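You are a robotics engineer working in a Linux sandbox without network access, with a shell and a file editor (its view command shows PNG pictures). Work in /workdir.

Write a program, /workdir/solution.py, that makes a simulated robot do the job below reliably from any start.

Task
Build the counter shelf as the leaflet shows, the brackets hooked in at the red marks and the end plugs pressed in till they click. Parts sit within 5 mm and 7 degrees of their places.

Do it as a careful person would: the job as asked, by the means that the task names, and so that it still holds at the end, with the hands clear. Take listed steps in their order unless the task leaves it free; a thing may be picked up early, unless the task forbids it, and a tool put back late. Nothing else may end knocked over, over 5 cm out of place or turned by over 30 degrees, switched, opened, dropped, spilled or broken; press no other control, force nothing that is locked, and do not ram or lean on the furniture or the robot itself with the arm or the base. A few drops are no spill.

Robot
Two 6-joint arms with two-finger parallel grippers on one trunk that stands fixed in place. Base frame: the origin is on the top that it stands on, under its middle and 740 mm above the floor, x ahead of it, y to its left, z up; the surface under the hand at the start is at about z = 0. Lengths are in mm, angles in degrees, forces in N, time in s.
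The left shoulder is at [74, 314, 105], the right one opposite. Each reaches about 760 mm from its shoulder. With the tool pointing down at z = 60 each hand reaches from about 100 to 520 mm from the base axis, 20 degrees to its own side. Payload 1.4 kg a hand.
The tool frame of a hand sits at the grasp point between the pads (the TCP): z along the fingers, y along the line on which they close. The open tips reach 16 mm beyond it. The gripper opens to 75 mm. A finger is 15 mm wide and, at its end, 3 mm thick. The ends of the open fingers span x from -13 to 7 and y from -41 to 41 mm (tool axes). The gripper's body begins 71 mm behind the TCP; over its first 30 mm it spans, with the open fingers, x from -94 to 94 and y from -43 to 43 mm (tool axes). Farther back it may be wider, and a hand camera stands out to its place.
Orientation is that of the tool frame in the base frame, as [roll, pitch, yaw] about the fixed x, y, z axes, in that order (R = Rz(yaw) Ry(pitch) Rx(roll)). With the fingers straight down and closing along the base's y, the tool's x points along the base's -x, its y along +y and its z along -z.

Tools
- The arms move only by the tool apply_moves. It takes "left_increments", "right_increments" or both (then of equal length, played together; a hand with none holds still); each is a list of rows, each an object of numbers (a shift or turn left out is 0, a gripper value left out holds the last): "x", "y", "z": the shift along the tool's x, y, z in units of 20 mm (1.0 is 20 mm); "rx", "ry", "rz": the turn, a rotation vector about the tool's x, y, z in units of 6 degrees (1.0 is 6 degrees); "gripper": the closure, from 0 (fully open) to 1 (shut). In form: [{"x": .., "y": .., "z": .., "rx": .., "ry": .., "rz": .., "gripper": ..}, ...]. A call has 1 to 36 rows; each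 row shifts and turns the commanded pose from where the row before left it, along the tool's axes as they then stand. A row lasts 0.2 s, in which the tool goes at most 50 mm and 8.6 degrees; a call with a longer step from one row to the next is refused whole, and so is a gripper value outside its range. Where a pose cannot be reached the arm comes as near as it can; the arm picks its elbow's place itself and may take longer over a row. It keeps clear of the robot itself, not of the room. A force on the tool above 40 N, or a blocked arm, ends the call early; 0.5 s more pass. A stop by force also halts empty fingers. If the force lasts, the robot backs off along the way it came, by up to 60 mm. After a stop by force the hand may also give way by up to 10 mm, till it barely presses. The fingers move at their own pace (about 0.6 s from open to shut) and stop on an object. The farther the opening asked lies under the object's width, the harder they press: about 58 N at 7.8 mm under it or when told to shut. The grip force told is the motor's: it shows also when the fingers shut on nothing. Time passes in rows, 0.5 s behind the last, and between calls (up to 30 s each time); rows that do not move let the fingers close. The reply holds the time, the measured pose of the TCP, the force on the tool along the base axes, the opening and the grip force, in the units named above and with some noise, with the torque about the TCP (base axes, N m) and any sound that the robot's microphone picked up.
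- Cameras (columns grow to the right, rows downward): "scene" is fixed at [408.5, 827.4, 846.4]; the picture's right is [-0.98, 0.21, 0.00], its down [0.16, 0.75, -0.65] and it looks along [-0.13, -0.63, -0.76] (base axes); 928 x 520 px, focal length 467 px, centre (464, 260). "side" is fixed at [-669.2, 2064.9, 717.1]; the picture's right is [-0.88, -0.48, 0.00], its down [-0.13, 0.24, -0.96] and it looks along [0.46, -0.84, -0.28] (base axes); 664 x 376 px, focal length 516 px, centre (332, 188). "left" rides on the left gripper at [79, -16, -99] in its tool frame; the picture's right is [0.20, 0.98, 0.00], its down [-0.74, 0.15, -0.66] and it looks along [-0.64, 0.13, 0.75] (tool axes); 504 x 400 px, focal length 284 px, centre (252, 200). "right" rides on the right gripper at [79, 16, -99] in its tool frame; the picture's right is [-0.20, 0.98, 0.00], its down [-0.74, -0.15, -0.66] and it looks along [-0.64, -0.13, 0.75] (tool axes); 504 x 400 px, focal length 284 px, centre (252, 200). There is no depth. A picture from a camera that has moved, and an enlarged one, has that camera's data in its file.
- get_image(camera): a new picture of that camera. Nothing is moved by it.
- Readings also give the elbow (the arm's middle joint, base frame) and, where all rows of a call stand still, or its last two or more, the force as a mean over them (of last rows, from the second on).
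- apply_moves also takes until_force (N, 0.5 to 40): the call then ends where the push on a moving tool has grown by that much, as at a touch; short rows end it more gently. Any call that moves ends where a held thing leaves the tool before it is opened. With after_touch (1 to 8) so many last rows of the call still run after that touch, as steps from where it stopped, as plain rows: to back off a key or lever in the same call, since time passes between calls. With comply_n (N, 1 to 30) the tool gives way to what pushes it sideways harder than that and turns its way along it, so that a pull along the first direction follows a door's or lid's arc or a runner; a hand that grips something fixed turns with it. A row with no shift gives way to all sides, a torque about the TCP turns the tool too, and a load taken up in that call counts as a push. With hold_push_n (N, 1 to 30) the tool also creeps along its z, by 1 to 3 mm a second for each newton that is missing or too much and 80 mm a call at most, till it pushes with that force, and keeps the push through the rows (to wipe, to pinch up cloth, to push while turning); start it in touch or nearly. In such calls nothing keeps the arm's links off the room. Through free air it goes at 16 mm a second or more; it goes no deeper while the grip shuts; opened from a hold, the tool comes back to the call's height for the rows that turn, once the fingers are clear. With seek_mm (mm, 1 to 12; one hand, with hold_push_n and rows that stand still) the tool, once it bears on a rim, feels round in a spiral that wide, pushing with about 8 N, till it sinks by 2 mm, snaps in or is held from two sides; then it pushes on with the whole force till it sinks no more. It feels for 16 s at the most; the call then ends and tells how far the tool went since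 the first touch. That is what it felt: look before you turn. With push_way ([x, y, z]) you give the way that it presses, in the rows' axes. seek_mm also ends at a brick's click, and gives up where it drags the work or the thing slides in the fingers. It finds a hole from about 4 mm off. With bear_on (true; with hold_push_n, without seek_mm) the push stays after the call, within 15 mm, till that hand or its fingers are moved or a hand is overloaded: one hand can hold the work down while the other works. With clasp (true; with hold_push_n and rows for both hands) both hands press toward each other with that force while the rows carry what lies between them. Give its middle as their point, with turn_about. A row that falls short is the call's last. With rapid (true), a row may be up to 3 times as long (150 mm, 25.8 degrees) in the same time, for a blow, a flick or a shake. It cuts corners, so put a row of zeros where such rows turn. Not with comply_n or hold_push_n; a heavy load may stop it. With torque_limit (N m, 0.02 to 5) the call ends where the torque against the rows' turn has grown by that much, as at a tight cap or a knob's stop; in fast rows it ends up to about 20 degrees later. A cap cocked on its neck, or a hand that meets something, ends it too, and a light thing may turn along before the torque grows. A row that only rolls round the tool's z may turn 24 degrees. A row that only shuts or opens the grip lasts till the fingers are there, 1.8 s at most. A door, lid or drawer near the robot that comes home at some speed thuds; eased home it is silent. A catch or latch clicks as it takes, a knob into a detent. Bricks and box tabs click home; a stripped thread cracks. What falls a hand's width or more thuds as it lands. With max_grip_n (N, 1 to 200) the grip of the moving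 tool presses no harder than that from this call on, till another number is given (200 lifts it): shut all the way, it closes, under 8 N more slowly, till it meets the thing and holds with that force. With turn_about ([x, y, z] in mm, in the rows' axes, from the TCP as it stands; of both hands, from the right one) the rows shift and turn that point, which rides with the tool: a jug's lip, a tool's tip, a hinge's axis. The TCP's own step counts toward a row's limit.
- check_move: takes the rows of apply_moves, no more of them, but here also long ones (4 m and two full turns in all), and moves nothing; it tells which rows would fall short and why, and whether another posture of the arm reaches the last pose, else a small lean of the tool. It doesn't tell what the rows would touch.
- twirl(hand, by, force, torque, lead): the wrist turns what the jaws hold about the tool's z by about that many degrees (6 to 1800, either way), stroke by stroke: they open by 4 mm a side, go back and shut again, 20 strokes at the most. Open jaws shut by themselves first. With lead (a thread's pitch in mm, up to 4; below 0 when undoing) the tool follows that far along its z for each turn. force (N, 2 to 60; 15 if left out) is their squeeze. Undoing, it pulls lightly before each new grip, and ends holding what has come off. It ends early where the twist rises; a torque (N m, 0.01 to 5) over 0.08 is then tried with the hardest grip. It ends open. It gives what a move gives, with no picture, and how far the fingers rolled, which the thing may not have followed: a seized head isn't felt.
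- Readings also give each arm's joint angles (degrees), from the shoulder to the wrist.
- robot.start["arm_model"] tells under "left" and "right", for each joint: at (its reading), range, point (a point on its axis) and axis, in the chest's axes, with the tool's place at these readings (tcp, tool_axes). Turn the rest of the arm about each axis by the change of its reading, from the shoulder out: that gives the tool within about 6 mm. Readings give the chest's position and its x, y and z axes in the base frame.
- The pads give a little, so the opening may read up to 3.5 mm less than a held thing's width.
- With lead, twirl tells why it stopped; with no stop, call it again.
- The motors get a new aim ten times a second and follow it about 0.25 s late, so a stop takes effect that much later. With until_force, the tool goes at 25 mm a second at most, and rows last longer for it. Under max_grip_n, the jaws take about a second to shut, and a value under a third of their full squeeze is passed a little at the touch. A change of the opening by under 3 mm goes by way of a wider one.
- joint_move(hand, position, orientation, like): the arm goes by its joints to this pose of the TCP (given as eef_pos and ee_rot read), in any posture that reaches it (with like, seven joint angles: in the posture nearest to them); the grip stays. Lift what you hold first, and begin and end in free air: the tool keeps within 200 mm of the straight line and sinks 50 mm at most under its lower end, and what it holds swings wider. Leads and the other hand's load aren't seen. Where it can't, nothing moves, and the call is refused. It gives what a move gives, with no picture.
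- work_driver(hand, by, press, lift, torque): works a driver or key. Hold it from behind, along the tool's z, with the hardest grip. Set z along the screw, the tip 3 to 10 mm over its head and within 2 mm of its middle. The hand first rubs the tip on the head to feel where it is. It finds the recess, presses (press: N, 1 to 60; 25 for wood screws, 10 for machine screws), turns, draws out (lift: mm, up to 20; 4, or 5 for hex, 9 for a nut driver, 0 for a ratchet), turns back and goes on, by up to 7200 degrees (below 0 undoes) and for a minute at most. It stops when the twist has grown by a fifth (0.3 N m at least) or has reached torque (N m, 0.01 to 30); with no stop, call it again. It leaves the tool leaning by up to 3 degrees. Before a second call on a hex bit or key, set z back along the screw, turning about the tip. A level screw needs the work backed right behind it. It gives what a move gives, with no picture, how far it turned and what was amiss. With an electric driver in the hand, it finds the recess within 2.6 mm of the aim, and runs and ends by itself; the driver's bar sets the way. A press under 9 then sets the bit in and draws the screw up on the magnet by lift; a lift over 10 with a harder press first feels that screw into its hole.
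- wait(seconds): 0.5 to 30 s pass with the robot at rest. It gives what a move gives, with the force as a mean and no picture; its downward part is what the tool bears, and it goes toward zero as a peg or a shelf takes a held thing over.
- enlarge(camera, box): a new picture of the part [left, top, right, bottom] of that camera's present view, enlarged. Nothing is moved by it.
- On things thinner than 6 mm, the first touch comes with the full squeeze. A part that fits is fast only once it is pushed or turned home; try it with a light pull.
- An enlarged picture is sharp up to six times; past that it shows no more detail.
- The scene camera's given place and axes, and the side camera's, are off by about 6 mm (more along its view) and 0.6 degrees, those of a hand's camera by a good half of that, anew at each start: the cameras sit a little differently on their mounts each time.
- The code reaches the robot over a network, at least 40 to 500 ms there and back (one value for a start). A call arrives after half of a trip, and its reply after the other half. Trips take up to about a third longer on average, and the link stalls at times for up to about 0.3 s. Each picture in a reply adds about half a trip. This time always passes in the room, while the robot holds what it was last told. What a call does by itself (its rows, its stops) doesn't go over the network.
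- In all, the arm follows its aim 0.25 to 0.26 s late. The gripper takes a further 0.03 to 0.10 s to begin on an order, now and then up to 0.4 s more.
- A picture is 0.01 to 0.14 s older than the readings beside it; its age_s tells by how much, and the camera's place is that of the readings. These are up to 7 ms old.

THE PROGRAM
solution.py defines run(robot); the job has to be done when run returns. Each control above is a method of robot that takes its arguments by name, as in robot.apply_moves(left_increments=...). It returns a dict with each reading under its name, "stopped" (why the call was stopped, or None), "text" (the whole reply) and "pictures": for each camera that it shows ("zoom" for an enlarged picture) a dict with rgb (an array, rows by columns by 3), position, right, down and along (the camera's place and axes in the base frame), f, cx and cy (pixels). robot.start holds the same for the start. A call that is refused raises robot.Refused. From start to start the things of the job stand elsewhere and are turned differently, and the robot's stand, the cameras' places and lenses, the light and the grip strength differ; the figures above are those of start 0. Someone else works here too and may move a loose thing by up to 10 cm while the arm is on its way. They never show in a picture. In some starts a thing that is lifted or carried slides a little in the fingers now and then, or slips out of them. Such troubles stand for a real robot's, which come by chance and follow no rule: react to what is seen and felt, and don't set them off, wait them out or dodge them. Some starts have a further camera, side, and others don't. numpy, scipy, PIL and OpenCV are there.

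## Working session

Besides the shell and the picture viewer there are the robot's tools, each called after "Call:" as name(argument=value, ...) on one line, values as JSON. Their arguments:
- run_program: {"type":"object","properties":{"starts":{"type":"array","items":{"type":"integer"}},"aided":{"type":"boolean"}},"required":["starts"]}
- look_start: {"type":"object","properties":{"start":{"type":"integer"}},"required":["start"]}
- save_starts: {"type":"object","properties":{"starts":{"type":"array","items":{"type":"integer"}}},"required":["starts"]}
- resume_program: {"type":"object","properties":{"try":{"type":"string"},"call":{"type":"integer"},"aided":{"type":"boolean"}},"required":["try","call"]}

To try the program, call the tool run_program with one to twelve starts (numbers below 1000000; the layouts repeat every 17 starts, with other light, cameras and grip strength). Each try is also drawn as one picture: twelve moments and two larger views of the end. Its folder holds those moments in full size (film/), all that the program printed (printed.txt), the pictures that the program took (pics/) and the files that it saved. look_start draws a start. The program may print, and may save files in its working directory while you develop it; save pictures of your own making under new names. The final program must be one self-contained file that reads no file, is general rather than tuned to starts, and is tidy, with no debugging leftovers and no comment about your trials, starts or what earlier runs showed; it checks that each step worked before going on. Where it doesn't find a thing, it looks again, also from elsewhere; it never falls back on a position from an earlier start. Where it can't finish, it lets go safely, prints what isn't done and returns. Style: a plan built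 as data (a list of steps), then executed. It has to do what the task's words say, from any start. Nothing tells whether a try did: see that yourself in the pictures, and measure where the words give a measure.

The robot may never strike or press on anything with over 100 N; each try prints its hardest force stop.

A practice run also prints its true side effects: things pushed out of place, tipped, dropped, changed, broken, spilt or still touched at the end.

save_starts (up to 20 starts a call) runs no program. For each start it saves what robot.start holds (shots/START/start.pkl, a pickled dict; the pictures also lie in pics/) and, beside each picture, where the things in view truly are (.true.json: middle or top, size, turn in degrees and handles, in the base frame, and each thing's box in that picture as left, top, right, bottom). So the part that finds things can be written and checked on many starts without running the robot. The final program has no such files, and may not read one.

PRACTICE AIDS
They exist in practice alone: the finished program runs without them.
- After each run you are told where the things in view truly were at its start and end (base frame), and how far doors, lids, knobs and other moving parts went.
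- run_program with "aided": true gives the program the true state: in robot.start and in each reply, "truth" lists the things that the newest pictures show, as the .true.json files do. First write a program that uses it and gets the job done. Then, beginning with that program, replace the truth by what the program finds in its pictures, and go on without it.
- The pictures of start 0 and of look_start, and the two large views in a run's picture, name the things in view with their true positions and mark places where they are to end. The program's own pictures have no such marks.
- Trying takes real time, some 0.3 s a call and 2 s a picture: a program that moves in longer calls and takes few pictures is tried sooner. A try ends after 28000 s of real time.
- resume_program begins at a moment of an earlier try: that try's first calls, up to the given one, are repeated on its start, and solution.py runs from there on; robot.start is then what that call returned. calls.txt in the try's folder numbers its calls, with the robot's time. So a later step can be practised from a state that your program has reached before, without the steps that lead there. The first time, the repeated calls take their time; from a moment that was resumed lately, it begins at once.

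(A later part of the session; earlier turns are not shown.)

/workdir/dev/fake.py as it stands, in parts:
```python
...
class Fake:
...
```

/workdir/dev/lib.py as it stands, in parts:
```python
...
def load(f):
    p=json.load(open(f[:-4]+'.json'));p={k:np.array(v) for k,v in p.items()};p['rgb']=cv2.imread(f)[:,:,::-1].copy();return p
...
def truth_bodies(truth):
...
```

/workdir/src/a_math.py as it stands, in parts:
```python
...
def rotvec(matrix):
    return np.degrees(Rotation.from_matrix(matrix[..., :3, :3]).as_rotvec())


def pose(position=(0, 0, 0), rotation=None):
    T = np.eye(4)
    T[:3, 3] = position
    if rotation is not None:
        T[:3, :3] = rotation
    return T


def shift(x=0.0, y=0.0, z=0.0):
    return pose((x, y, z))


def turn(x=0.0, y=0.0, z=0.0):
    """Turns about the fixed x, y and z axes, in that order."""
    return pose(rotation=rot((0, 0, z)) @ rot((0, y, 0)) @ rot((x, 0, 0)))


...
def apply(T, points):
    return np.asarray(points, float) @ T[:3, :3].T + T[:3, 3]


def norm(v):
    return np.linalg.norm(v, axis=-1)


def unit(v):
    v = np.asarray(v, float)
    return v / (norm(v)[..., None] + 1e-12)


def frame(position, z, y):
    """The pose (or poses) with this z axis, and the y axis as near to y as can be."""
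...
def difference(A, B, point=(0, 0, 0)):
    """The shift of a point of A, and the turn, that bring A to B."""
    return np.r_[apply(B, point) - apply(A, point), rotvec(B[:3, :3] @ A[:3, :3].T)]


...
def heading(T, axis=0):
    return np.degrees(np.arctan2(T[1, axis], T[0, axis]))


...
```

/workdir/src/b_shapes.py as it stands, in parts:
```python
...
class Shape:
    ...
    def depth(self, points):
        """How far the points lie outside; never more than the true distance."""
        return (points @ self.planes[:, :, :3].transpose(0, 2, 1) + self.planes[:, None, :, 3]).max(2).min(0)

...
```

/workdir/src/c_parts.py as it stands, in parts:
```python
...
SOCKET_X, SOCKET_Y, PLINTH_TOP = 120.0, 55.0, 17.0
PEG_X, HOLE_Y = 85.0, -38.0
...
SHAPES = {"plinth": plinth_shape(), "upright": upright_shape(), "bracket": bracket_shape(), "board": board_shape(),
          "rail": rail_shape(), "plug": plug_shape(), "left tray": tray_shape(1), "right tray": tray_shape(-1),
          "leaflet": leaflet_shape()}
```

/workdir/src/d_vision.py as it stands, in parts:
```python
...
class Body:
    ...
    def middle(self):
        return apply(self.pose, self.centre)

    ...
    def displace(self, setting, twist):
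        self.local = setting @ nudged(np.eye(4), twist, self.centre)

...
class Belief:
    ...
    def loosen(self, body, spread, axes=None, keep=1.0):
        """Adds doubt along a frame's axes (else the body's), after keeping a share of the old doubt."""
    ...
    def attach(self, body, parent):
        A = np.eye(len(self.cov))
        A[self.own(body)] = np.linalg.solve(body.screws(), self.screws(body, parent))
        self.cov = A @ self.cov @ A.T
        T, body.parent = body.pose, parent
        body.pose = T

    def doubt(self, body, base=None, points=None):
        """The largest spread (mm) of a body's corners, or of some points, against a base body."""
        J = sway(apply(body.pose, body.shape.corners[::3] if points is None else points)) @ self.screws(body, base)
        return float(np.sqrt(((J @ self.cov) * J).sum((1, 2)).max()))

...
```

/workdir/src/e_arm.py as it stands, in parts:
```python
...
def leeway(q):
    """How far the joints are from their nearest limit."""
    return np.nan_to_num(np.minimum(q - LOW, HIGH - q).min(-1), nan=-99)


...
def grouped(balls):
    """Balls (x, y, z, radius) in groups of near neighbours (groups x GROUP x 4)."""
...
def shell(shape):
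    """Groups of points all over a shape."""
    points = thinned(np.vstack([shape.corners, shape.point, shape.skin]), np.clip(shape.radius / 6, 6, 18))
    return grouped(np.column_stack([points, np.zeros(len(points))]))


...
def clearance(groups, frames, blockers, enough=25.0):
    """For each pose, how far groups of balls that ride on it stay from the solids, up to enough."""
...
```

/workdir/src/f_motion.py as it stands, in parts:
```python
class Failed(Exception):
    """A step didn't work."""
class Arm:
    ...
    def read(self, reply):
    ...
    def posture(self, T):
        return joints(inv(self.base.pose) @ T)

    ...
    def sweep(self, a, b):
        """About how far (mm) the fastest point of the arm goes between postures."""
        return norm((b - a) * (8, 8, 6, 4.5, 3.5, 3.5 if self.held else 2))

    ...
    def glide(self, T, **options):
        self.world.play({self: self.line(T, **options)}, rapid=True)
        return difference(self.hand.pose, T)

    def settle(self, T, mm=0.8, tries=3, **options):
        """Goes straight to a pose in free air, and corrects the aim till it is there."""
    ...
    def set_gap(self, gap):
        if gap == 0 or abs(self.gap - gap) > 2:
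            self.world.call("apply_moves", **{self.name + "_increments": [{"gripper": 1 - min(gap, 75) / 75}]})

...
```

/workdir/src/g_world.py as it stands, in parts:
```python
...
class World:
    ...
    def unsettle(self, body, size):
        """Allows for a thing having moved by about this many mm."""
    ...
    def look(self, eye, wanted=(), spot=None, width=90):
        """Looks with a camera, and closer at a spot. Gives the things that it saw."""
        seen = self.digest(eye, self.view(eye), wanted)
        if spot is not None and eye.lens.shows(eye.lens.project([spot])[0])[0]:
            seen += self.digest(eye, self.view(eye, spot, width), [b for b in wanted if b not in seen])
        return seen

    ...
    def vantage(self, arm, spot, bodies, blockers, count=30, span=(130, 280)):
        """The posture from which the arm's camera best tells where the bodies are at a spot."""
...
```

```bash
cd /workdir && cat >> src/c_parts.py <<'E'
FIXTURES = ("plinth", "left tray", "right tray", "leaflet")


def grid(x, y, z):
    return np.array(list(itertools.product(*map(np.atleast_1d, (x, y, z)))), float)


# weight: N; grips: (axis to close along, width, points for the pads); turns: about z, those that leave it the same;
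# way: its offsets from its place, from free air on, each with the push (N) that goes with it
Part = collections.namedtuple("Part", "weight grips turns way")
PARTS = {
    "upright": Part(1.0, [(0, 26.2, grid(0, 0, range(80, 221, 20))), (1, 20, grid(0, 0, range(80, 221, 35)))], (0,),
                    [((0, 0, 60), None), ((0, 0, 42), None), ((0, 0, 0), (0, 0, -3))]),
    "bracket": Part(0.5, [(0, 13.6, grid(0, range(-86, -5, 10), (-6, -13))), (2, 48, grid((-3, 0, 3), (-8, -5), -24))], (0,),
                    [((0, -15, 9), None), ((0, 0, 9), (0, 1, 0)), ((0, 0, 0), (0, 0.5, -3))]),
    "board": Part(1.8, [(2, 10, grid((-30, -15, 0, 15, 30), (-26, 26), 5))], (0,),
                  [((0, -1, 16), None), ((0, 0, 0), (0, 0, -1))]),
    "rail": Part(0.5, [(1, 12, grid(range(-60, 61, 20), 0, (12, 15))), (2, 20, grid(range(-50, 51, 25), (-3, 0, 3), 10))], (0, 180),
                 [((0, 0, 13), None), ((0, 0, 0), (0, 0, -2))]),
    "plug": Part(0.1, [(0, 25.8, grid(0, (-3, 0, 3), (9, 11, 13, 15))), (1, 19.8, grid((-4, 0, 4), 0, (9, 11, 13, 15)))], (0, 180),
                 [((0, 0, 15), None), ((0, 0, 0), (0, 0, -3))]),
}
E
cat > src/h_grasps.py <<'E'
# ---------------------------------------------------------------------------
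# Grasps: how a part can be held, and which holds suit a place
# ---------------------------------------------------------------------------

SPARE, BACK, LIFT = 22.0, 55.0, 45.0    # the extra opening, and how far the hand stands off and lifts
Grasp = collections.namedtuple("Grasp", "pose width firmness")


@functools.cache
def grasps(kind):
    """All holds on a kind of part, as arrays: the tool in the part's frame, the width, and the firmness up to 1."""
    shape, found = SHAPES[kind], []
    pad = grid(range(-29, 8, 2), 1, range(-15, 16, 2))
    pad = pad[TIPS[1].depth(pad) < 0]
    body = np.vstack([shell(PALM), grouped(np.array([[79, 0, -100, 30.0], [-44, 0, -120, 35]]))])
    for axis, width, points in PARTS[kind].grips:
        closing, across = np.eye(3)[axis], np.eye(3)[(axis + 1) % 3]
        G = np.array([frame(point, rot(angle * closing) @ across, flip * closing) @ shift(z=-6)
                      for point in points for angle in range(0, 360, 10) for flip in (1, -1)])
        G = G[clearance(body, G, (shape.planes, None)) > 6]
        for T in G:
            spots = [apply(T, pad * (1, s * (width / 2 - 0.7), 1)) for s in (-1, 1)]
            spots = min((p[shape.depth(p) < 0] for p in spots), key=len)
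            if len(spots) >= 12:
                lever = norm(np.cross(spots.mean(0) - shape.centre, closing))
                found.append((T, width, min(1, len(spots) / 80) ** 0.5 - lever * PARTS[kind].weight / 150))
    return Grasp(*map(np.array, zip(*found)))


def ease(arm, holds, stations, blockers):
    """For each hold, how easy the hardest station is, from 0 (impossible) to 1.

    A station is (the part's pose, the extra opening, how far the hand stands back).
    """
    q = np.array([arm.posture(T @ holds.pose @ shift(z=-back)) for T, _, back in stations])
    slack = arm.leeway(q).min(0)
    room = np.where(slack > 2.5, 25.0, 0)
    for postures, (_, spare, back) in zip(q, stations):
        for width in np.unique(holds.width):
            some = np.nonzero((room > 1) & (holds.width == width))[0]
            if len(some):
                here = arm.room(postures[some], blockers, min(75, width + spare))
                room[some] = np.minimum(room[some], here - (6 if back == BACK else 0))
    return np.where(room > 1, 0.65 * np.minimum(1, np.sqrt(abs(room) / 12)) + 0.35 * np.minimum(1, slack / 14), 0)


def pick_stations(T, spare=SPARE):
    return [(T, spare, 0), (T, spare, BACK / 2), (T, spare, BACK), (shift(z=LIFT) @ T, 0, 0)]


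def way_in(kind, place):
    """The part's poses on its way to its place; the first is where a coarse move may end."""
    offsets = [np.array(offset, float) for offset, _ in PARTS[kind].way]
    first = offsets[0] + 22 * unit(offsets[0] - offsets[1]) - ((0, 16, 0) if kind == "board" else 0)
    return [place @ shift(*offset) for offset in [first] + offsets]


def place_stations(kind, place):
    return [(T, 0, 0) for T in way_in(kind, place)[::-1]] + [(place, SPARE, back) for back in (0, BACK / 2, BACK)]


E
cat > src/i_skills.py <<'E'
# ---------------------------------------------------------------------------
# Handling the parts
# ---------------------------------------------------------------------------

def note(*words):
    pass


def park(arm):
    if arm.sweep(arm.q, arm.rest) > 40:
        arm.go(arm.rest)


def hold(arm, part, grasp):
    """The fingers have closed on a part: it lies flat between the pads, about where it was."""
    belief = arm.world.belief
    off = inv(part.pose @ grasp.pose) @ arm.hand.pose
    belief.attach(part, arm.hand)
    part.local = inv(grasp.pose @ shift(off[0, 3], 0, off[2, 3]) @ turn(y=rotvec(off)[1]))
    belief.loosen(part, (1.5, 0.2, 1.5, 0.3, 1.5, 0.3), arm.hand.pose, keep=0)
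    arm.held = part


def pick(arm, part, grasp):
    world = arm.world
    arm.set_gap(grasp.width + SPARE)
    arm.go(arm.posture(part.pose @ grasp.pose @ shift(z=-BACK)))
    for back in (BACK, 14):
        note("pre", back, arm.settle(part.pose @ grasp.pose @ shift(z=-back), 2, 1))
        if part not in world.look(arm, [part]) and back == BACK:
            raise Failed(f"the {part.name} isn't where it was")
    note("at", arm.settle(part.pose @ grasp.pose, 1.2, 2))
    arm.set_gap(0)
    note("gap", arm.gap)
    if not -4 < arm.gap - grasp.width < 2.5:
        raise Failed(f"the {part.name} isn't in the fingers")
    hold(arm, part, grasp)
    note("lift", arm.glide(shift(z=LIFT) @ arm.hand.pose, pace=4))
    note("lift2", arm.glide(arm.hand.pose))
    world.look(arm, [part])


def release(arm, support):
    world, part = arm.world, arm.held
    world.belief.attach(part, support)
    arm.held = None
    arm.set_gap(arm.gap + SPARE)
    world.unsettle(part, 2)
    note("back", arm.glide(arm.hand.pose @ shift(z=-BACK), pace=4, strength=2))


def site(step, supports):
    """Where a step's part belongs, from the parts that bear it."""
    T = supports[0].pose
    if len(supports) == 2:
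        U = supports[1].pose
        up = T[:3, 2] + U[:3, 2]
        along = unit(U[:3, 3] - T[:3, 3])
        T = frame((T[:3, 3] + U[:3, 3]) / 2, up - (up @ along) * along, np.cross(up, along))
    return T @ shift(*step.offset)


def fit_in(arm, step, supports, half_turn):
    world, part, watcher = arm.world, arm.held, arm.other

    def place():
        return site(step, supports) @ turn(z=half_turn)

    def tool(k):
        return way_in(part.name, place())[k] @ inv(part.local)

    arm.go(arm.posture(tool(0)))
    note("arrived", arm.settle(tool(0), 2, 1))
    spot = apply(place(), step.spot)
    for body in supports:
        world.unsettle(body, 0.5)
    world.look(arm, [part, *supports])
    for q in world.vantage(watcher, spot, [part, *supports], world.blockers(watcher))[:3]:
        watcher.go(q)
        break
    for attempt in range(3):
        world.look(watcher, [part, *supports], spot)
        note("off", difference(part.pose, way_in(part.name, place())[1]), world.belief.doubt(part, supports[0]))
        if attempt and norm(difference(part.pose, way_in(part.name, place())[1])) < 1:
            break
        note("settled", arm.settle(tool(1), 0.6))
    for k, (_, push) in enumerate(PARTS[part.name].way[1:], 2):
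        push = None if push is None else place()[:3, :3] @ push
        last = k == len(PARTS[part.name].way)
        note("way", k, arm.glide(tool(k), push=push, pace=2, strength=2.2, weight=1 - last), arm.force)
        world.unsettle(part, 1)
        world.look(watcher, [part, *supports], spot)
        note("off", difference(part.pose, way_in(part.name, place())[k]))
    release(arm, supports[0])
    world.look(watcher, [part, *supports], spot)
    world.look(arm, [part, *supports])
    note("final", difference(part.pose, place()), inv(supports[0].pose) @ part.pose[:, 3])


E
cat > src/k_plan.py <<'E'
# ---------------------------------------------------------------------------
# The plan
# ---------------------------------------------------------------------------

# on: the steps whose parts bear this one; offset: its place from them; spot: what to watch, from its place
Step = collections.namedtuple("Step", "name kind on offset spot")
PLAN = [
    Step("left upright", "upright", ["plinth"], (-SOCKET_X, SOCKET_Y, PLINTH_TOP), (0, 0, 56)),
    Step("right upright", "upright", ["plinth"], (SOCKET_X, SOCKET_Y, PLINTH_TOP), (0, 0, 56)),
    Step("lower left bracket", "bracket", ["left upright"], (0, -10, 102), (0, -5, -15)),
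    Step("lower right bracket", "bracket", ["right upright"], (0, -10, 102), (0, -5, -15)),
    Step("lower board", "board", ["lower left bracket", "lower right bracket"], (0, -50, 0), (0, 0, 0)),
    Step("lower rail", "rail", ["lower board"], (0, HOLE_Y, 10), (0, 0, 0)),
    Step("upper left bracket", "bracket", ["left upright"], (0, -10, 230), (0, -5, -15)),
    Step("upper right bracket", "bracket", ["right upright"], (0, -10, 230), (0, -5, -15)),
    Step("upper board", "board", ["upper left bracket", "upper right bracket"], (0, -50, 0), (0, 0, 0)),
    Step("upper rail", "rail", ["upper board"], (0, HOLE_Y, 10), (0, 0, 0)),
    Step("left plug", "plug", ["left upright"], (0, 0, 280), (0, 0, 5)),
    Step("right plug", "plug", ["right upright"], (0, 0, 280), (0, 0, 5)),
]


def choose(world, step, place, built):
    holds, best = grasps(step.kind), (0, None)
    for arm in world.arms:
        for part in world.things:
            if part.name == step.kind and part not in built.values():
                blockers = world.blockers(arm, [part])
                picking = ease(arm, holds, pick_stations(part.pose), blockers)
                for half_turn in PARTS[step.kind].turns:
                    some = Grasp(*(a[picking > 0] for a in holds))
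                    if not len(some.pose):
                        continue
                    placing = ease(arm, some, place_stations(step.kind, place @ turn(z=half_turn)), blockers)
                    score = np.where(placing > 0, picking[picking > 0] + 1.5 * placing + some.firmness, 0)
                    k = score.argmax()
                    note(arm.name, part.middle, len(some.pose), (placing > 0).sum(), score[k], picking[picking > 0][k], placing[k], some.firmness[k])
                    best = max(best, (score[k] - norm(arm.shoulder[:3, 3] - place[:3, 3]) / 1000, (arm, part, Grasp(*(a[k] for a in some)), half_turn)), key=lambda b: b[0])
    if best[1] is None:
        raise Failed("no way to hold it")
    return best[1]


def do_step(world, step, built):
    supports = [built[name] for name in step.on]
    arm, part, grasp, half_turn = choose(world, step, site(step, supports), built)
    note("grasp", arm.name, grasp.pose[:3, 3], grasp.pose[:3, 2], grasp.pose[:3, 0], grasp.width)
    pick(arm, part, grasp)
    fit_in(arm, step, supports, half_turn)
    built[step.name] = part
    for arm in (arm.other, arm):
        park(arm)
E
cat > dev/build.py <<'E'
import glob
def text(): return ''.join(open(f).read().rstrip('\n')+'\n\n\n' for f in sorted(glob.glob('/workdir/src/[a-y]_*.py'))).rstrip('\n')+'\n'
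if __name__=='__main__': open('/workdir/dev/prog.py','w').write(text())
E
cat > dev/t1.py <<'E'
exec(open('/workdir/dev/lib.py').read())
from fake import Fake
note=print
for k in PARTS: t=time.time();g=grasps(k);print(k,len(g.pose),g.firmness.max(),time.time()-t)
n=int(sys.argv[1]);W=World(Fake(n))
for b in truth_bodies(json.load(open(f'/workdir/shots/truth{n}.json'))): W.add(b.name,b.pose,(1,1))
for a in W.arms: a.linkage.angles=a.rest;a.linkage.displace(a.linkage.errors,0)
built={'plinth':[b for b in W.things if b.name=='plinth'][0]}
for step in PLAN:
    t=time.time();print('==',step.name);sup=[built[n] for n in step.on]
    arm,part,g,h=choose(W,step,site(step,sup),built);part.pose=site(step,sup)@turn(z=h);built[step.name]=part
    print(arm.name,g.pose[:3,3],g.pose[:3,2],g.pose[:3,0],g.width,arm.posture(part.pose@g.pose),time.time()-t)
E
OMP_NUM_THREADS=1 python3 dev/t1.py 4
```

```text
upright 400 0.9767630731912682 0.0875539779663086
bracket 1310 0.9983615916300871 0.43149638175964355
board 100 0.6016926016319808 0.06103038787841797
rail 978 0.9904649830938365 0.268460750579834
plug 1728 0.9969872078108718 0.2412269115447998
== left upright
left [381. 430.  28.] 36 1 2.4687087480830083 0.47225428083179766 0.7288217066022824 0.9032219073477871
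left [ 385. -108.   28.] 11 0 0.0 0.3087045466998221 0.0 0.542921323917106
right [ 385. -108.   28.] 33 0 0.0 0.7658594216105384 0.0 0.6269508124462897
left [  0.    -5.91 121.04] [ 0.    0.98 -0.17] [ 0.   -0.17 -0.98] 26.2 [ 14.43 -48.17 164.65 -14.2  -26.93   5.41] 0.05785250663757324
== right upright
left [ 385. -108.   28.] 11 0 0.0 0.3087045466998221 0.0 0.542921323917106
right [ 385. -108.   28.] 33 0 0.0 0.7658594216105384 0.0 0.6269508124462897Traceback (most recent call last):
  File "/workdir/dev/t1.py", line 11, in <module>
    arm,part,g,h=choose(W,step,site(step,sup),built);part.pose=site(step,sup)@turn(z=h);built[step.name]=part
                 ~~~~~~^^^^^^^^^^^^^^^^^^^^^^^^^^^^^
  File "/workdir/src/k_plan.py", line 40, in choose
    raise Failed("no way to hold it")
Failed: no way to hold it
```

```bash
cd /workdir && cat > dev/t2.py <<'E'
exec(open('/workdir/dev/lib.py').read())
from fake import Fake
n=int(sys.argv[1]);W=World(Fake(n))
for b in truth_bodies(json.load(open(f'/workdir/shots/truth{n}.json'))): W.add(b.name,b.pose,(1,1))
for a in W.arms: a.linkage.angles=a.rest;a.linkage.displace(a.linkage.errors,0)
P=[b for b in W.things if b.name=='plinth'][0];print(P.pose[:3,3],heading(P.pose))
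H=grasps('upright');arm=W.arms[1];part=[b for b in W.things if b.name=='upright' and b.middle[1]<0][0];bl=W.blockers(arm,[part])
for name,st in (('pick',pick_stations(part.pose)),('place',place_stations('upright',P.pose@shift(120,55,17)))):
  print(name)
  for k in range(len(H.pose)):
    G=H.pose[k];c=apply(G,(0,0,6))
    if H.width[k]<26 or G[1,2]<.5 or G[2,0]>0 or round(c[2]) not in (120,160,200): continue
    q=np.array([arm.posture(T@G@shift(z=-b)) for T,_,b in st])
    print(c[2].round(),np.degrees(np.arcsin(-G[2,2])).round(),arm.leeway(q).round(),np.array([arm.room(x,bl,26+s[1])[0] if not np.isnan(x).any() else -99 for x,s in zip(q,st)]).round(),q[0].round())
E
python3 dev/t2.py 4
```

```text
[274.  193.    0.7] -103.0
pick
120.0 -0.0 [24. 18. 12. 15.] [ 5. 16. 21. 25.] [29. 31. 87. 63.  0. 30.]
120.0 -10.0 [36. 30. 24. 26.] [ 5. 16. 19. 25.] [31. 23. 98. 51. -5. 32.]
120.0 -20.0 [47. 41. 36. 37.] [ 4. 16. 19. 25.] [ 34.  15. 109.  40. -11.  33.]
120.0 -30.0 [50. 51. 46. 48.] [ 4. 14. 19. 25.] [ 37.   9. 118.  29. -17.  34.]
120.0 20.0 [ -0.  -8. -18. -10.] [-2. 10. 19. 25.] [25. 50. 62. 87.  9. 25.]
120.0 10.0 [12.  6. -1.  3.] [ 5. 14. 21. 25.] [27. 40. 75. 75.  5. 28.]
160.0 -0.0 [19. 13.  7. 10.] [ 5. 14. 17. 25.] [26. 39. 74. 68.  0. 27.]
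160.0 -10.0 [32. 27. 22. 23.] [ 5. 14. 21. 25.] [28. 30. 87. 55. -4. 29.]
160.0 -20.0 [45. 40. 35. 35.] [ 4. 15. 19. 25.] [ 31.  22. 100.  42. -10.  30.]
160.0 -30.0 [57. 53. 47. 48.] [ 4. 14. 19. 25.] [ 33.  16. 111.  29. -16.  31.]
160.0 20.0 [-12. -99. -99. -99.] [ -2. -99. -99. -99.] [23. 64. 36. 99.  8. 23.]
160.0 10.0 [  5.  -2. -12.  -6.] [ 5. 14. 17. 25.] [25. 50. 58. 82.  5. 25.]
200.0 -0.0 [12.  6. -2.  1.] [ 5. 14. 17. 25.] [24. 49. 57. 75.  0. 25.]
200.0 -10.0 [28. 23. 17. 18.] [ 5. 14. 17. 25.] [26. 38. 75. 59. -4. 26.]
200.0 -20.0 [42. 38. 33. 33.] [ 4. 12. 17. 25.] [28. 29. 89. 45. -9. 27.]
200.0 -30.0 [57. 52. 47. 47.] [ 3. 12. 16. 25.] [ 30.  22. 102.  30. -14.  28.]
200.0 40.0 [-99. -99. -99. -99.] [-99 -99 -99 -99] [20. nan nan nan 13. 16.]
200.0 30.0 [-99. -99. -99. -99.] [-99 -99 -99 -99] [20. nan nan nan 11. 19.]
200.0 20.0 [-99. -99. -99. -99.] [-99 -99 -99 -99] [21. nan nan nan  8. 21.]
200.0 10.0 [ -9. -99. -99. -99.] [  5. -99. -99. -99.] [23. 66. 28. 96.  4. 23.]
place
120.0 -0.0 [-48. -56. -60. -65. -48. -58. -61.] [13. 25. 25. 25. 13. 13. 14.] [ 80.  54.  62. 135. -87. 161.]
120.0 -10.0 [-78. -72. -69. -65. -78. -90. -89.] [ -6.  25.  25.  25.  -6. -11.  -7.] [  81.   58.   86. -165.  -80. -112.]
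120.0 -20.0 [-74. -68. -66. -62. -74. -81. -87.] [-22.  20.  25.  25. -22. -26. -23.] [  81.   61.   90. -161.  -71. -101.]
120.0 -30.0 [-73. -69. -66. -63. -73. -78. -83.] [-25.   2.  20.  25. -25. -35. -47.] [  80.   66.   90. -160.  -61.  -96.]
120.0 20.0 [17.  8.  4. -2. 17.  4. -9.] [25. 25. 25. 25. 25. 25. 25.] [ 76.  31.  77.  70. -69.  88.]
120.0 10.0 [  7.   4.   0.  -5.   7.  -9. -25.] [25. 25. 25. 25. 25. 25. 25.] [ 78.  35.  78.  74. -79.  97.]
160.0 -0.0 [-55. -65. -69. -77. -55. -65. -69.] [25. 25. 25. 25. 25. 25. 25.] [ 80.  52.  56. 142. -87. 161.]
160.0 -10.0 [-72. -65. -62. -58. -72. -84. -92.] [25. 25. 25. 25. 25. 25. 24.] [  80.   52.   86. -159.  -80. -111.]
160.0 -20.0 [-69. -62. -60. -56. -69. -76. -82.] [18. 25. 25. 25. 18.  9. -0.] [  80.   55.   91. -156.  -71. -101.]
160.0 -30.0 [-69. -63. -61. -57. -69. -74. -79.] [  0.  25.  25.  25.   0.  -7. -21.] [  80.   59.   92. -156.  -61.  -96.]
160.0 20.0 [  9.  -2.  -7. -16.   9.  -5. -19.] [25. 25. 25. 25. 25. 25. 25.] [ 76.  31.  68.  78. -69.  87.]
160.0 10.0 [  5.  -5. -10. -17.   5. -17. -34.] [25. 25. 25. 25. 25. 25. 25.] [ 78.  34.  70.  82. -79.  96.]
200.0 -0.0 [-64. -77. -99. -99. -64. -74. -78.] [ 25.  25. -99. -99.  25.  25.  25.] [ 80.  52.  47. 151. -87. 160.]
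200.0 -10.0 [-66. -58. -55. -50. -66. -78. -86.] [25. 25. 25. 25. 25. 25. 25.] [  80.   48.   85. -153.  -80. -111.]
200.0 -20.0 [-63. -56. -53. -49. -63. -71. -77.] [25. 25. 25. 25. 25. 25. 25.] [  80.   49.   91. -150.  -71. -100.]
200.0 -30.0 [-64. -57. -54. -50. -64. -69. -74.] [25. 25. 25. 25. 25. 25. 19.] [  80.   53.   94. -151.  -61.  -95.]
200.0 40.0 [-10. -99. -99. -99. -10. -99. -99.] [ 25. -99. -99. -99.  25. -99. -99.] [ 70.  38.  37.  97. -49.  79.]
200.0 30.0 [ -4. -99. -99. -99.  -4. -17. -99.] [ 25. -99. -99. -99.  25.  25. -99.] [ 73.  34.  48.  91. -59.  83.]
200.0 20.0 [ -1. -16. -99. -99.  -1. -16. -34.] [ 25.  25. -99. -99.  25.  25.  25.] [ 76.  33.  56.  88. -69.  87.]
200.0 10.0 [ -5. -17. -24. -99.  -5. -28. -47.] [ 25.  25.  25. -99.  25.  25.  25.] [ 78.  34.  60.  92. -79.  96.]
```

```bash
cd /workdir && cat > dev/t2.py <<'E'
exec(open('/workdir/dev/lib.py').read())
from fake import Fake
BACK=32
def way_in(kind, place): return [place @ shift(*o) for o,_ in PARTS[kind].way]
def table(n,move=None):
    W=World(Fake(n));tr=json.load(open(f'/workdir/shots/truth{n}.json'))
    for b in truth_bodies(tr): W.add(b.name,b.pose,(1,1))
    for a in W.arms: a.linkage.angles=a.rest;a.linkage.displace(a.linkage.errors,0)
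    P=[b for b in W.things if b.name=='plinth'][0];trays=[b for b in W.things if 'tray' in b.name];c=np.mean([b.middle for b in trays],0)
    if not any(b.name=='leaflet' for b in W.things): W.add('leaflet',shift(c[0]+130,c[1])@turn(z=-90),(1,1))
    if heading(P.pose)>0: P.pose=P.pose@turn(z=180)
    if move is not None: P.pose=move(c)
    # nominal parts
    W.things=[b for b in W.things if b.name not in('bracket','rail')]
    for t in trays:
        s=1 if t.name[0]=='l' else -1
        for y in (-24,131): W.add('bracket',t.pose@shift(25*s,y,56),(1,1))
        W.add('rail',t.pose@shift(-25*s,20,18)@turn(z=90),(1,1))
    built={'plinth':P};out=f'{n:2} {P.pose[:2,3].round()} {heading(P.pose):5.0f} '
    for step in PLAN:
        sup=[built[k] for k in step.on];place=site(step,sup);H=grasps(step.kind);res=[];best=(-1,None)
        for arm in W.arms:
            parts=[b for b in W.things if b.name==step.kind and b not in built.values()]
            pl=np.max([ease(arm,H,place_stations(step.kind,place@turn(z=h)),W.blockers(arm)) for h in PARTS[step.kind].turns],0)
            sc=[np.minimum(pl,ease(arm,H,pick_stations(b.pose),W.blockers(arm,[b]))).max() for b in parts];k=np.argmax(sc)
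            res.append(str(min(9,int(sc[k]*10))) if sc[k]>0 else 'h' if pl.max()>0 else '-')
            best=max(best,(sc[k],parts[k]),key=lambda b:b[0])
        best[1].pose=place;built[step.name]=best[1];out+=''.join(res)+' '
    return out
if __name__=='__main__':
    print('   '*7,' '.join(s.kind[:2] for s in PLAN))
    for n in range(17):
        if n!=10: print(table(n))
E
OMP_NUM_THREADS=1 python3 dev/t2.py; python3 - <<'E'
exec(open('/workdir/dev/lib.py').read())
B=truth_bodies(json.load(open('/workdir/shots/truth4.json')))
for t in B:
    if 'tray' in t.name:
        for b in B:
            L=inv(t.pose)@b.pose
            if abs(L[0,3])<110 and b is not t: print(t.name,b.name,L[:3,3],rotvec(L))
E
```

```text
                      up up br br bo ra br br bo ra pl pl
 0 [273. 176.]   -91 hh h6 9- 99 -h 86 9- 7h hh -7 6- hh 
 1 [221.  68.]   -85 55 h6 97 99 -- 86 -- -h -h h7 -- hh 
 2 [241.  71.]   -70 h7 hh 79 79 -7 68 -h -h -h 7h -- hh 
 3 [303.  22.]   -93 56 7h 99 99 7h 86 9h h9 hh h7 3- hh 
 4 [274. 193.]  -103 5h hh 9- 97 -- 56 9- 5- h- -h 7- hh 
 5 [250.  97.]  -101 hh hh 9- 99 -- 86 h- h- h- -7 7- hh 
 6 [273.  39.]   -78 57 5h 99 99 h7 68 4h -9 hh 7h h- h7 
 7 [296.  70.]   -90 h7 7h 93 99 hh 86 h- h9 hh -7 h- hh 
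 8 [280.  79.]   -85 h7 6h 97 99 hh 86 8h h9 hh h7 h- hh 
 9 [294. 151.]   -91 hh h7 9- 99 -h 86 8- h7 hh -7 4- hh 
11 [239.   8.]  -116 7h hh 9- 95 h- 86 h- h- h- -7 7h h4 
12 [276. 101.]   -92 h5 7h 9- 99 hh 86 8- h7 hh -7 6- hh 
13 [232. -39.]   -68 h7 hh 78 -9 -- 86 -h -h -7 h- hh h7 
right tray upright [ -77.99 -141.36   27.5 ] [-90.  -0.  -0.]
right tray bracket [-24.81 -20.19  55.5 ] [0. 0. 0.]
right tray bracket [-26.51 134.8   55.5 ] [0. 0. 0.]
right tray board [83.01  0.41 55.5 ] [-69.28 -69.28  69.28]
right tray rail [24.66 19.43 17.5 ] [ 0.  0. 90.]
right tray plug [  77.26 -243.69    9.5 ] [ 0.  0. 22.]
left tray upright [  78.  -140.    27.5] [-90.  -0.  -0.]
left tray bracket [ 25.   -19.75  55.5 ] [0. 0. 0.]
left tray bracket [ 25.   135.25  55.5 ] [0. 0. 0.]
left tray board [-84.    0.   55.5] [-69.28  69.28 -69.28]
left tray rail [-25.   20.   17.5] [ 0.  0. 90.]Traceback (most recent call last):
  File "/workdir/dev/t2.py", line 33, in <module>
    if n!=10: print(table(n))
                    ~~~~~^^^
  File "/workdir/dev/t2.py", line 25, in table
    sc=[np.minimum(pl,ease(arm,H,pick_stations(b.pose),W.blockers(arm,[b]))).max() for b in parts];k=np.argmax(sc)
                                                                                                     ~~~~~~~~~^^^^
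    return _wrapfunc(a, 'argmax', axis=axis, out=out, **kwds)
    return _wrapit(obj, method, *args, **kwds)
    result = getattr(arr, method)(*args, **kwds)
ValueError: attempt to get argmax of an empty sequence
```

```bash
cd /workdir && python3 - <<'E'
import pickle
s=pickle.load(open('shots/4/start.pkl','rb'))
for j in s['arm_model']['left']['joints'] if isinstance(s['arm_model']['left'],dict) and 'joints' in s['arm_model']['left'] else s['arm_model']['left'].items(): print(j)
E
python3 - <<'E'
s=open('/workdir/src/c_parts.py').read()
s=s.replace("grid((-30, -15, 0, 15, 30), (-26, 26), 5))]","np.vstack([grid(range(-75, 76, 25), (-28, 28), 5), grid((-140, 140), (-28, 0), 5)]))]")
open('/workdir/src/c_parts.py','w').write(s)
s=open('/workdir/src/h_grasps.py').read()
s=s.replace("lever * PARTS[kind].weight / 150","lever * PARTS[kind].weight / 400")
open('/workdir/src/h_grasps.py','w').write(s)
s=open('/workdir/dev/t2.py').read()
s=s.replace("    W.things=[b for b in W.things if b.name not in('bracket','rail')]","    W.things=[b for b in W.things if b.name in FIXTURES]")
s=s.replace("for y in (-24,131)","W.add('upright',t.pose@shift(78*s,-140,28)@turn(x=-90),(1,1));W.add('board',t.pose@shift(-83*s,0,56)@pose(rotation=rot(69.28*np.array([-1,s,-s]))),(1,1));W.add('plug',shift(150,s*180,10),(1,1))\n        for y in (-20,135)")
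s=s[:s.index("if __name__")]+'''if __name__=='__main__':
    print('   '*7,' '.join(s.kind[:2] for s in PLAN))
    for n in map(int,sys.argv[1:]):
        for dy in (-45,0,45):
            for yaw in (-105,-90,-75): print(table(n,lambda c:shift(c[0]-(63 if yaw==-90 else 100),c[1]+dy)@turn(z=yaw)))
'''
open('/workdir/dev/t2.py','w').write(s)
E
export OMP_NUM_THREADS=1; python3 dev/t2.py 4 7 > /tmp/a & python3 dev/t2.py 13 15 >/tmp/b; wait; cat /tmp/a /tmp/b
```

```text
('at', [-40.6, 6.27, 0.0, 101.74, 73.42, 90.36, -39.57])
('range', [[-148.0, 173.0], [-88.0, 118.0], [0.0, 0.0], [2.0, 175.0], [-88.0, 88.0], [2.0, 178.0], [-118.0, 118.0]])
('point', [[60.0, 300.0, -40.9], [75.2, 313.0, 0.0], [75.2, 313.0, 0.0], [97.1, 331.8, 262.5], [288.1, 495.5, 243.8], [316.6, 520.0, 168.8], [285.9, 493.9, 134.5]])
('axis', [[0.0, 0.0, -1.0], [-0.6508, 0.7593, 0.0], [0.0, 0.0, 0.0], [-0.6508, 0.7593, 0.0], [-0.6508, 0.7593, 0.0], [0.759, 0.6506, -0.025], [0.023, 0.0115, 0.9997]])
('slides', [False, False, False, False, False, False, False])
('tcp', [238.9, 491.6, 4.6])
('tool_axes', [[-0.9996, -0.0178, 0.0232], [-0.018, 0.9998, -0.0111], [-0.023, -0.0115, -0.9997]])
                      up up br br bo ra br br bo ra pl pl
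 4 [283. 116.]  -105 6h hh 9- 99 -h 68 9- h- hh -h 5- hh 
 4 [320. 116.]   -90 67 7h 9h 99 hh 68 9h 39 hh -h 7- hh 
 4 [283. 116.]   -75 57 5h 99 99 h7 68 8h h9 hh hh 4- 5h 
 4 [283. 161.]  -105 6h hh 9- 97 -h 68 9- 3- hh -h 7- hh 
 4 [320. 161.]   -90 6h h7 9- 99 hh 68 9- 38 hh -h 7- hh 
 4 [283. 161.]   -75 h7 6h 9- 99 h6 68 9- h9 hh -h 6- 5h 
 4 [283. 206.]  -105 6h hh 9- 9h -h 48 9- 3- hh -h 7- hh 
 4 [320. 206.]   -90 6h h7 9- 99 -h 68 9- 3h hh -h 7- hh 
 4 [283. 206.]   -75 hh hh 9- 99 -5 67 9- h9 hh -h 7- hh 
 7 [280.  20.]  -105 5h h5 9- 99 6- 86 h- h- hh -7 hh hh 
 7 [317.  20.]   -90 57 7h 99 99 hh 68 hh h9 7h 5h 7- -6 
 7 [280.  20.]   -75 57 5h 99 79 h7 68 -7 -h hh 7h hh hh 
 7 [280.  64.]  -105 hh 7h 9- 99 h- 68 h- h- 8h -h h- hh 
 7 [317.  64.]   -90 57 7h 9h 99 7h 86 hh h9 hh -7 7- h4 
 7 [280.  64.]   -75 57 5h 99 99 h7 68 4h -9 hh 7h h- hh 
 7 [280. 110.]  -105 hh 7h 9- 99 hh 68 h- h- 8h -h h- hh 
 7 [317. 110.]   -90 h7 7h 9h 99 7h 86 h- h9 hh -7 7- hh 
 7 [280. 110.]   -75 h7 5h 98 99 -6 68 hh -9 hh 4h h- 4h 
                      up up br br bo ra br br bo ra pl pl
13 [283. -74.]  -105 75 h5 99 99 6h 86 h- h4 hh h7 hh -h 
13 [320. -74.]   -90 77 h5 99 h9 hh 86 98 h9 h7 h- 4h -7 
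13 [283. -74.]   -75 57 hh 99 -9 hh 86 -h -h h8 h- 5h -h 
13 [283. -29.]  -105 65 h5 98 99 8h 86 h- h- hh h7 hh hh 
13 [320. -29.]   -90 77 h5 99 99 hh 86 9h h9 hh h5 6h -7 
13 [283. -29.]   -75 57 hh 99 -9 h7 68 -9 -h hh 7- 4h hh 
13 [283.  16.]  -105 55 7h 9- 99 7h 86 h- h- hh -7 hh hh 
13 [320.  16.]   -90 57 7h 99 99 7h 86 hh h9 hh h7 7- -6 
13 [283.  16.]   -75 57 5h 99 79 h7 68 -7 -h hh 7h hh hh 
15 [230. -77.]  -105 7h hh 97 h7 6- 86 h- h- h- h7 hh -- 
15 [268. -77.]   -90 76 hh 99 h9 hh 86 hh -3 hh h- hh -h 
15 [230. -77.]   -75 h7 hh 88 -5 -- 86 -h -h hh h- 4h hh 
15 [230. -32.]  -105 6h hh 9h h8 h- 86 3- h- h- h7 hh h- 
15 [268. -32.]   -90 66 h6 99 h9 hh 86 hh hh hh h5 4h h6 
15 [230. -32.]   -75 h7 hh 89 -6 -- 86 -h -h hh h- 4h hh 
15 [230.  13.]  -105 hh hh 9- h8 -- 86 4- h- h- -7 hh hh 
15 [268.  13.]   -90 66 6h 98 h9 hh 86 hh hh hh h7 hh hh 
15 [230.  13.]   -75 h7 hh 89 h6 -h 86 -h -h -h h4 hh hh 
```

```bash
cd /workdir; ls; ls src dev; wc -l src/*.py dev/*.py
```

```text
dev
pics
runs
shots
solution.py
src
start0
tab.py
v
dev:
__pycache__
build.py
cal.py
fake.py
kin.py
lib.py
mont.py
params.json
params1.json
parts0.py
pfit.py
pfit2.py
rect.py
reg.py
t1.py
t2.py
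t3.py
t4.py
world0.py
zero.py

src:
a_math.py
b_shapes.py
c_parts.py
d_vision.py
e_arm.py
f_motion.py
g_world.py
h_grasps.py
i_skills.py
k_plan.py
   104 src/a_math.py
   100 src/b_shapes.py
   104 src/c_parts.py
   397 src/d_vision.py
   178 src/e_arm.py
   212 src/f_motion.py
   147 src/g_world.py
    61 src/h_grasps.py
    99 src/i_skills.py
    52 src/k_plan.py
     3 dev/build.py
    23 dev/cal.py
    29 dev/fake.py
    96 dev/kin.py
    46 dev/lib.py
    13 dev/mont.py
    46 dev/parts0.py
    89 dev/pfit.py
    30 dev/pfit2.py
    20 dev/rect.py
    40 dev/reg.py
    12 dev/t1.py
    35 dev/t2.py
    10 dev/t3.py
     4 dev/t4.py
    12 dev/world0.py
    17 dev/zero.py
  1979 total
```

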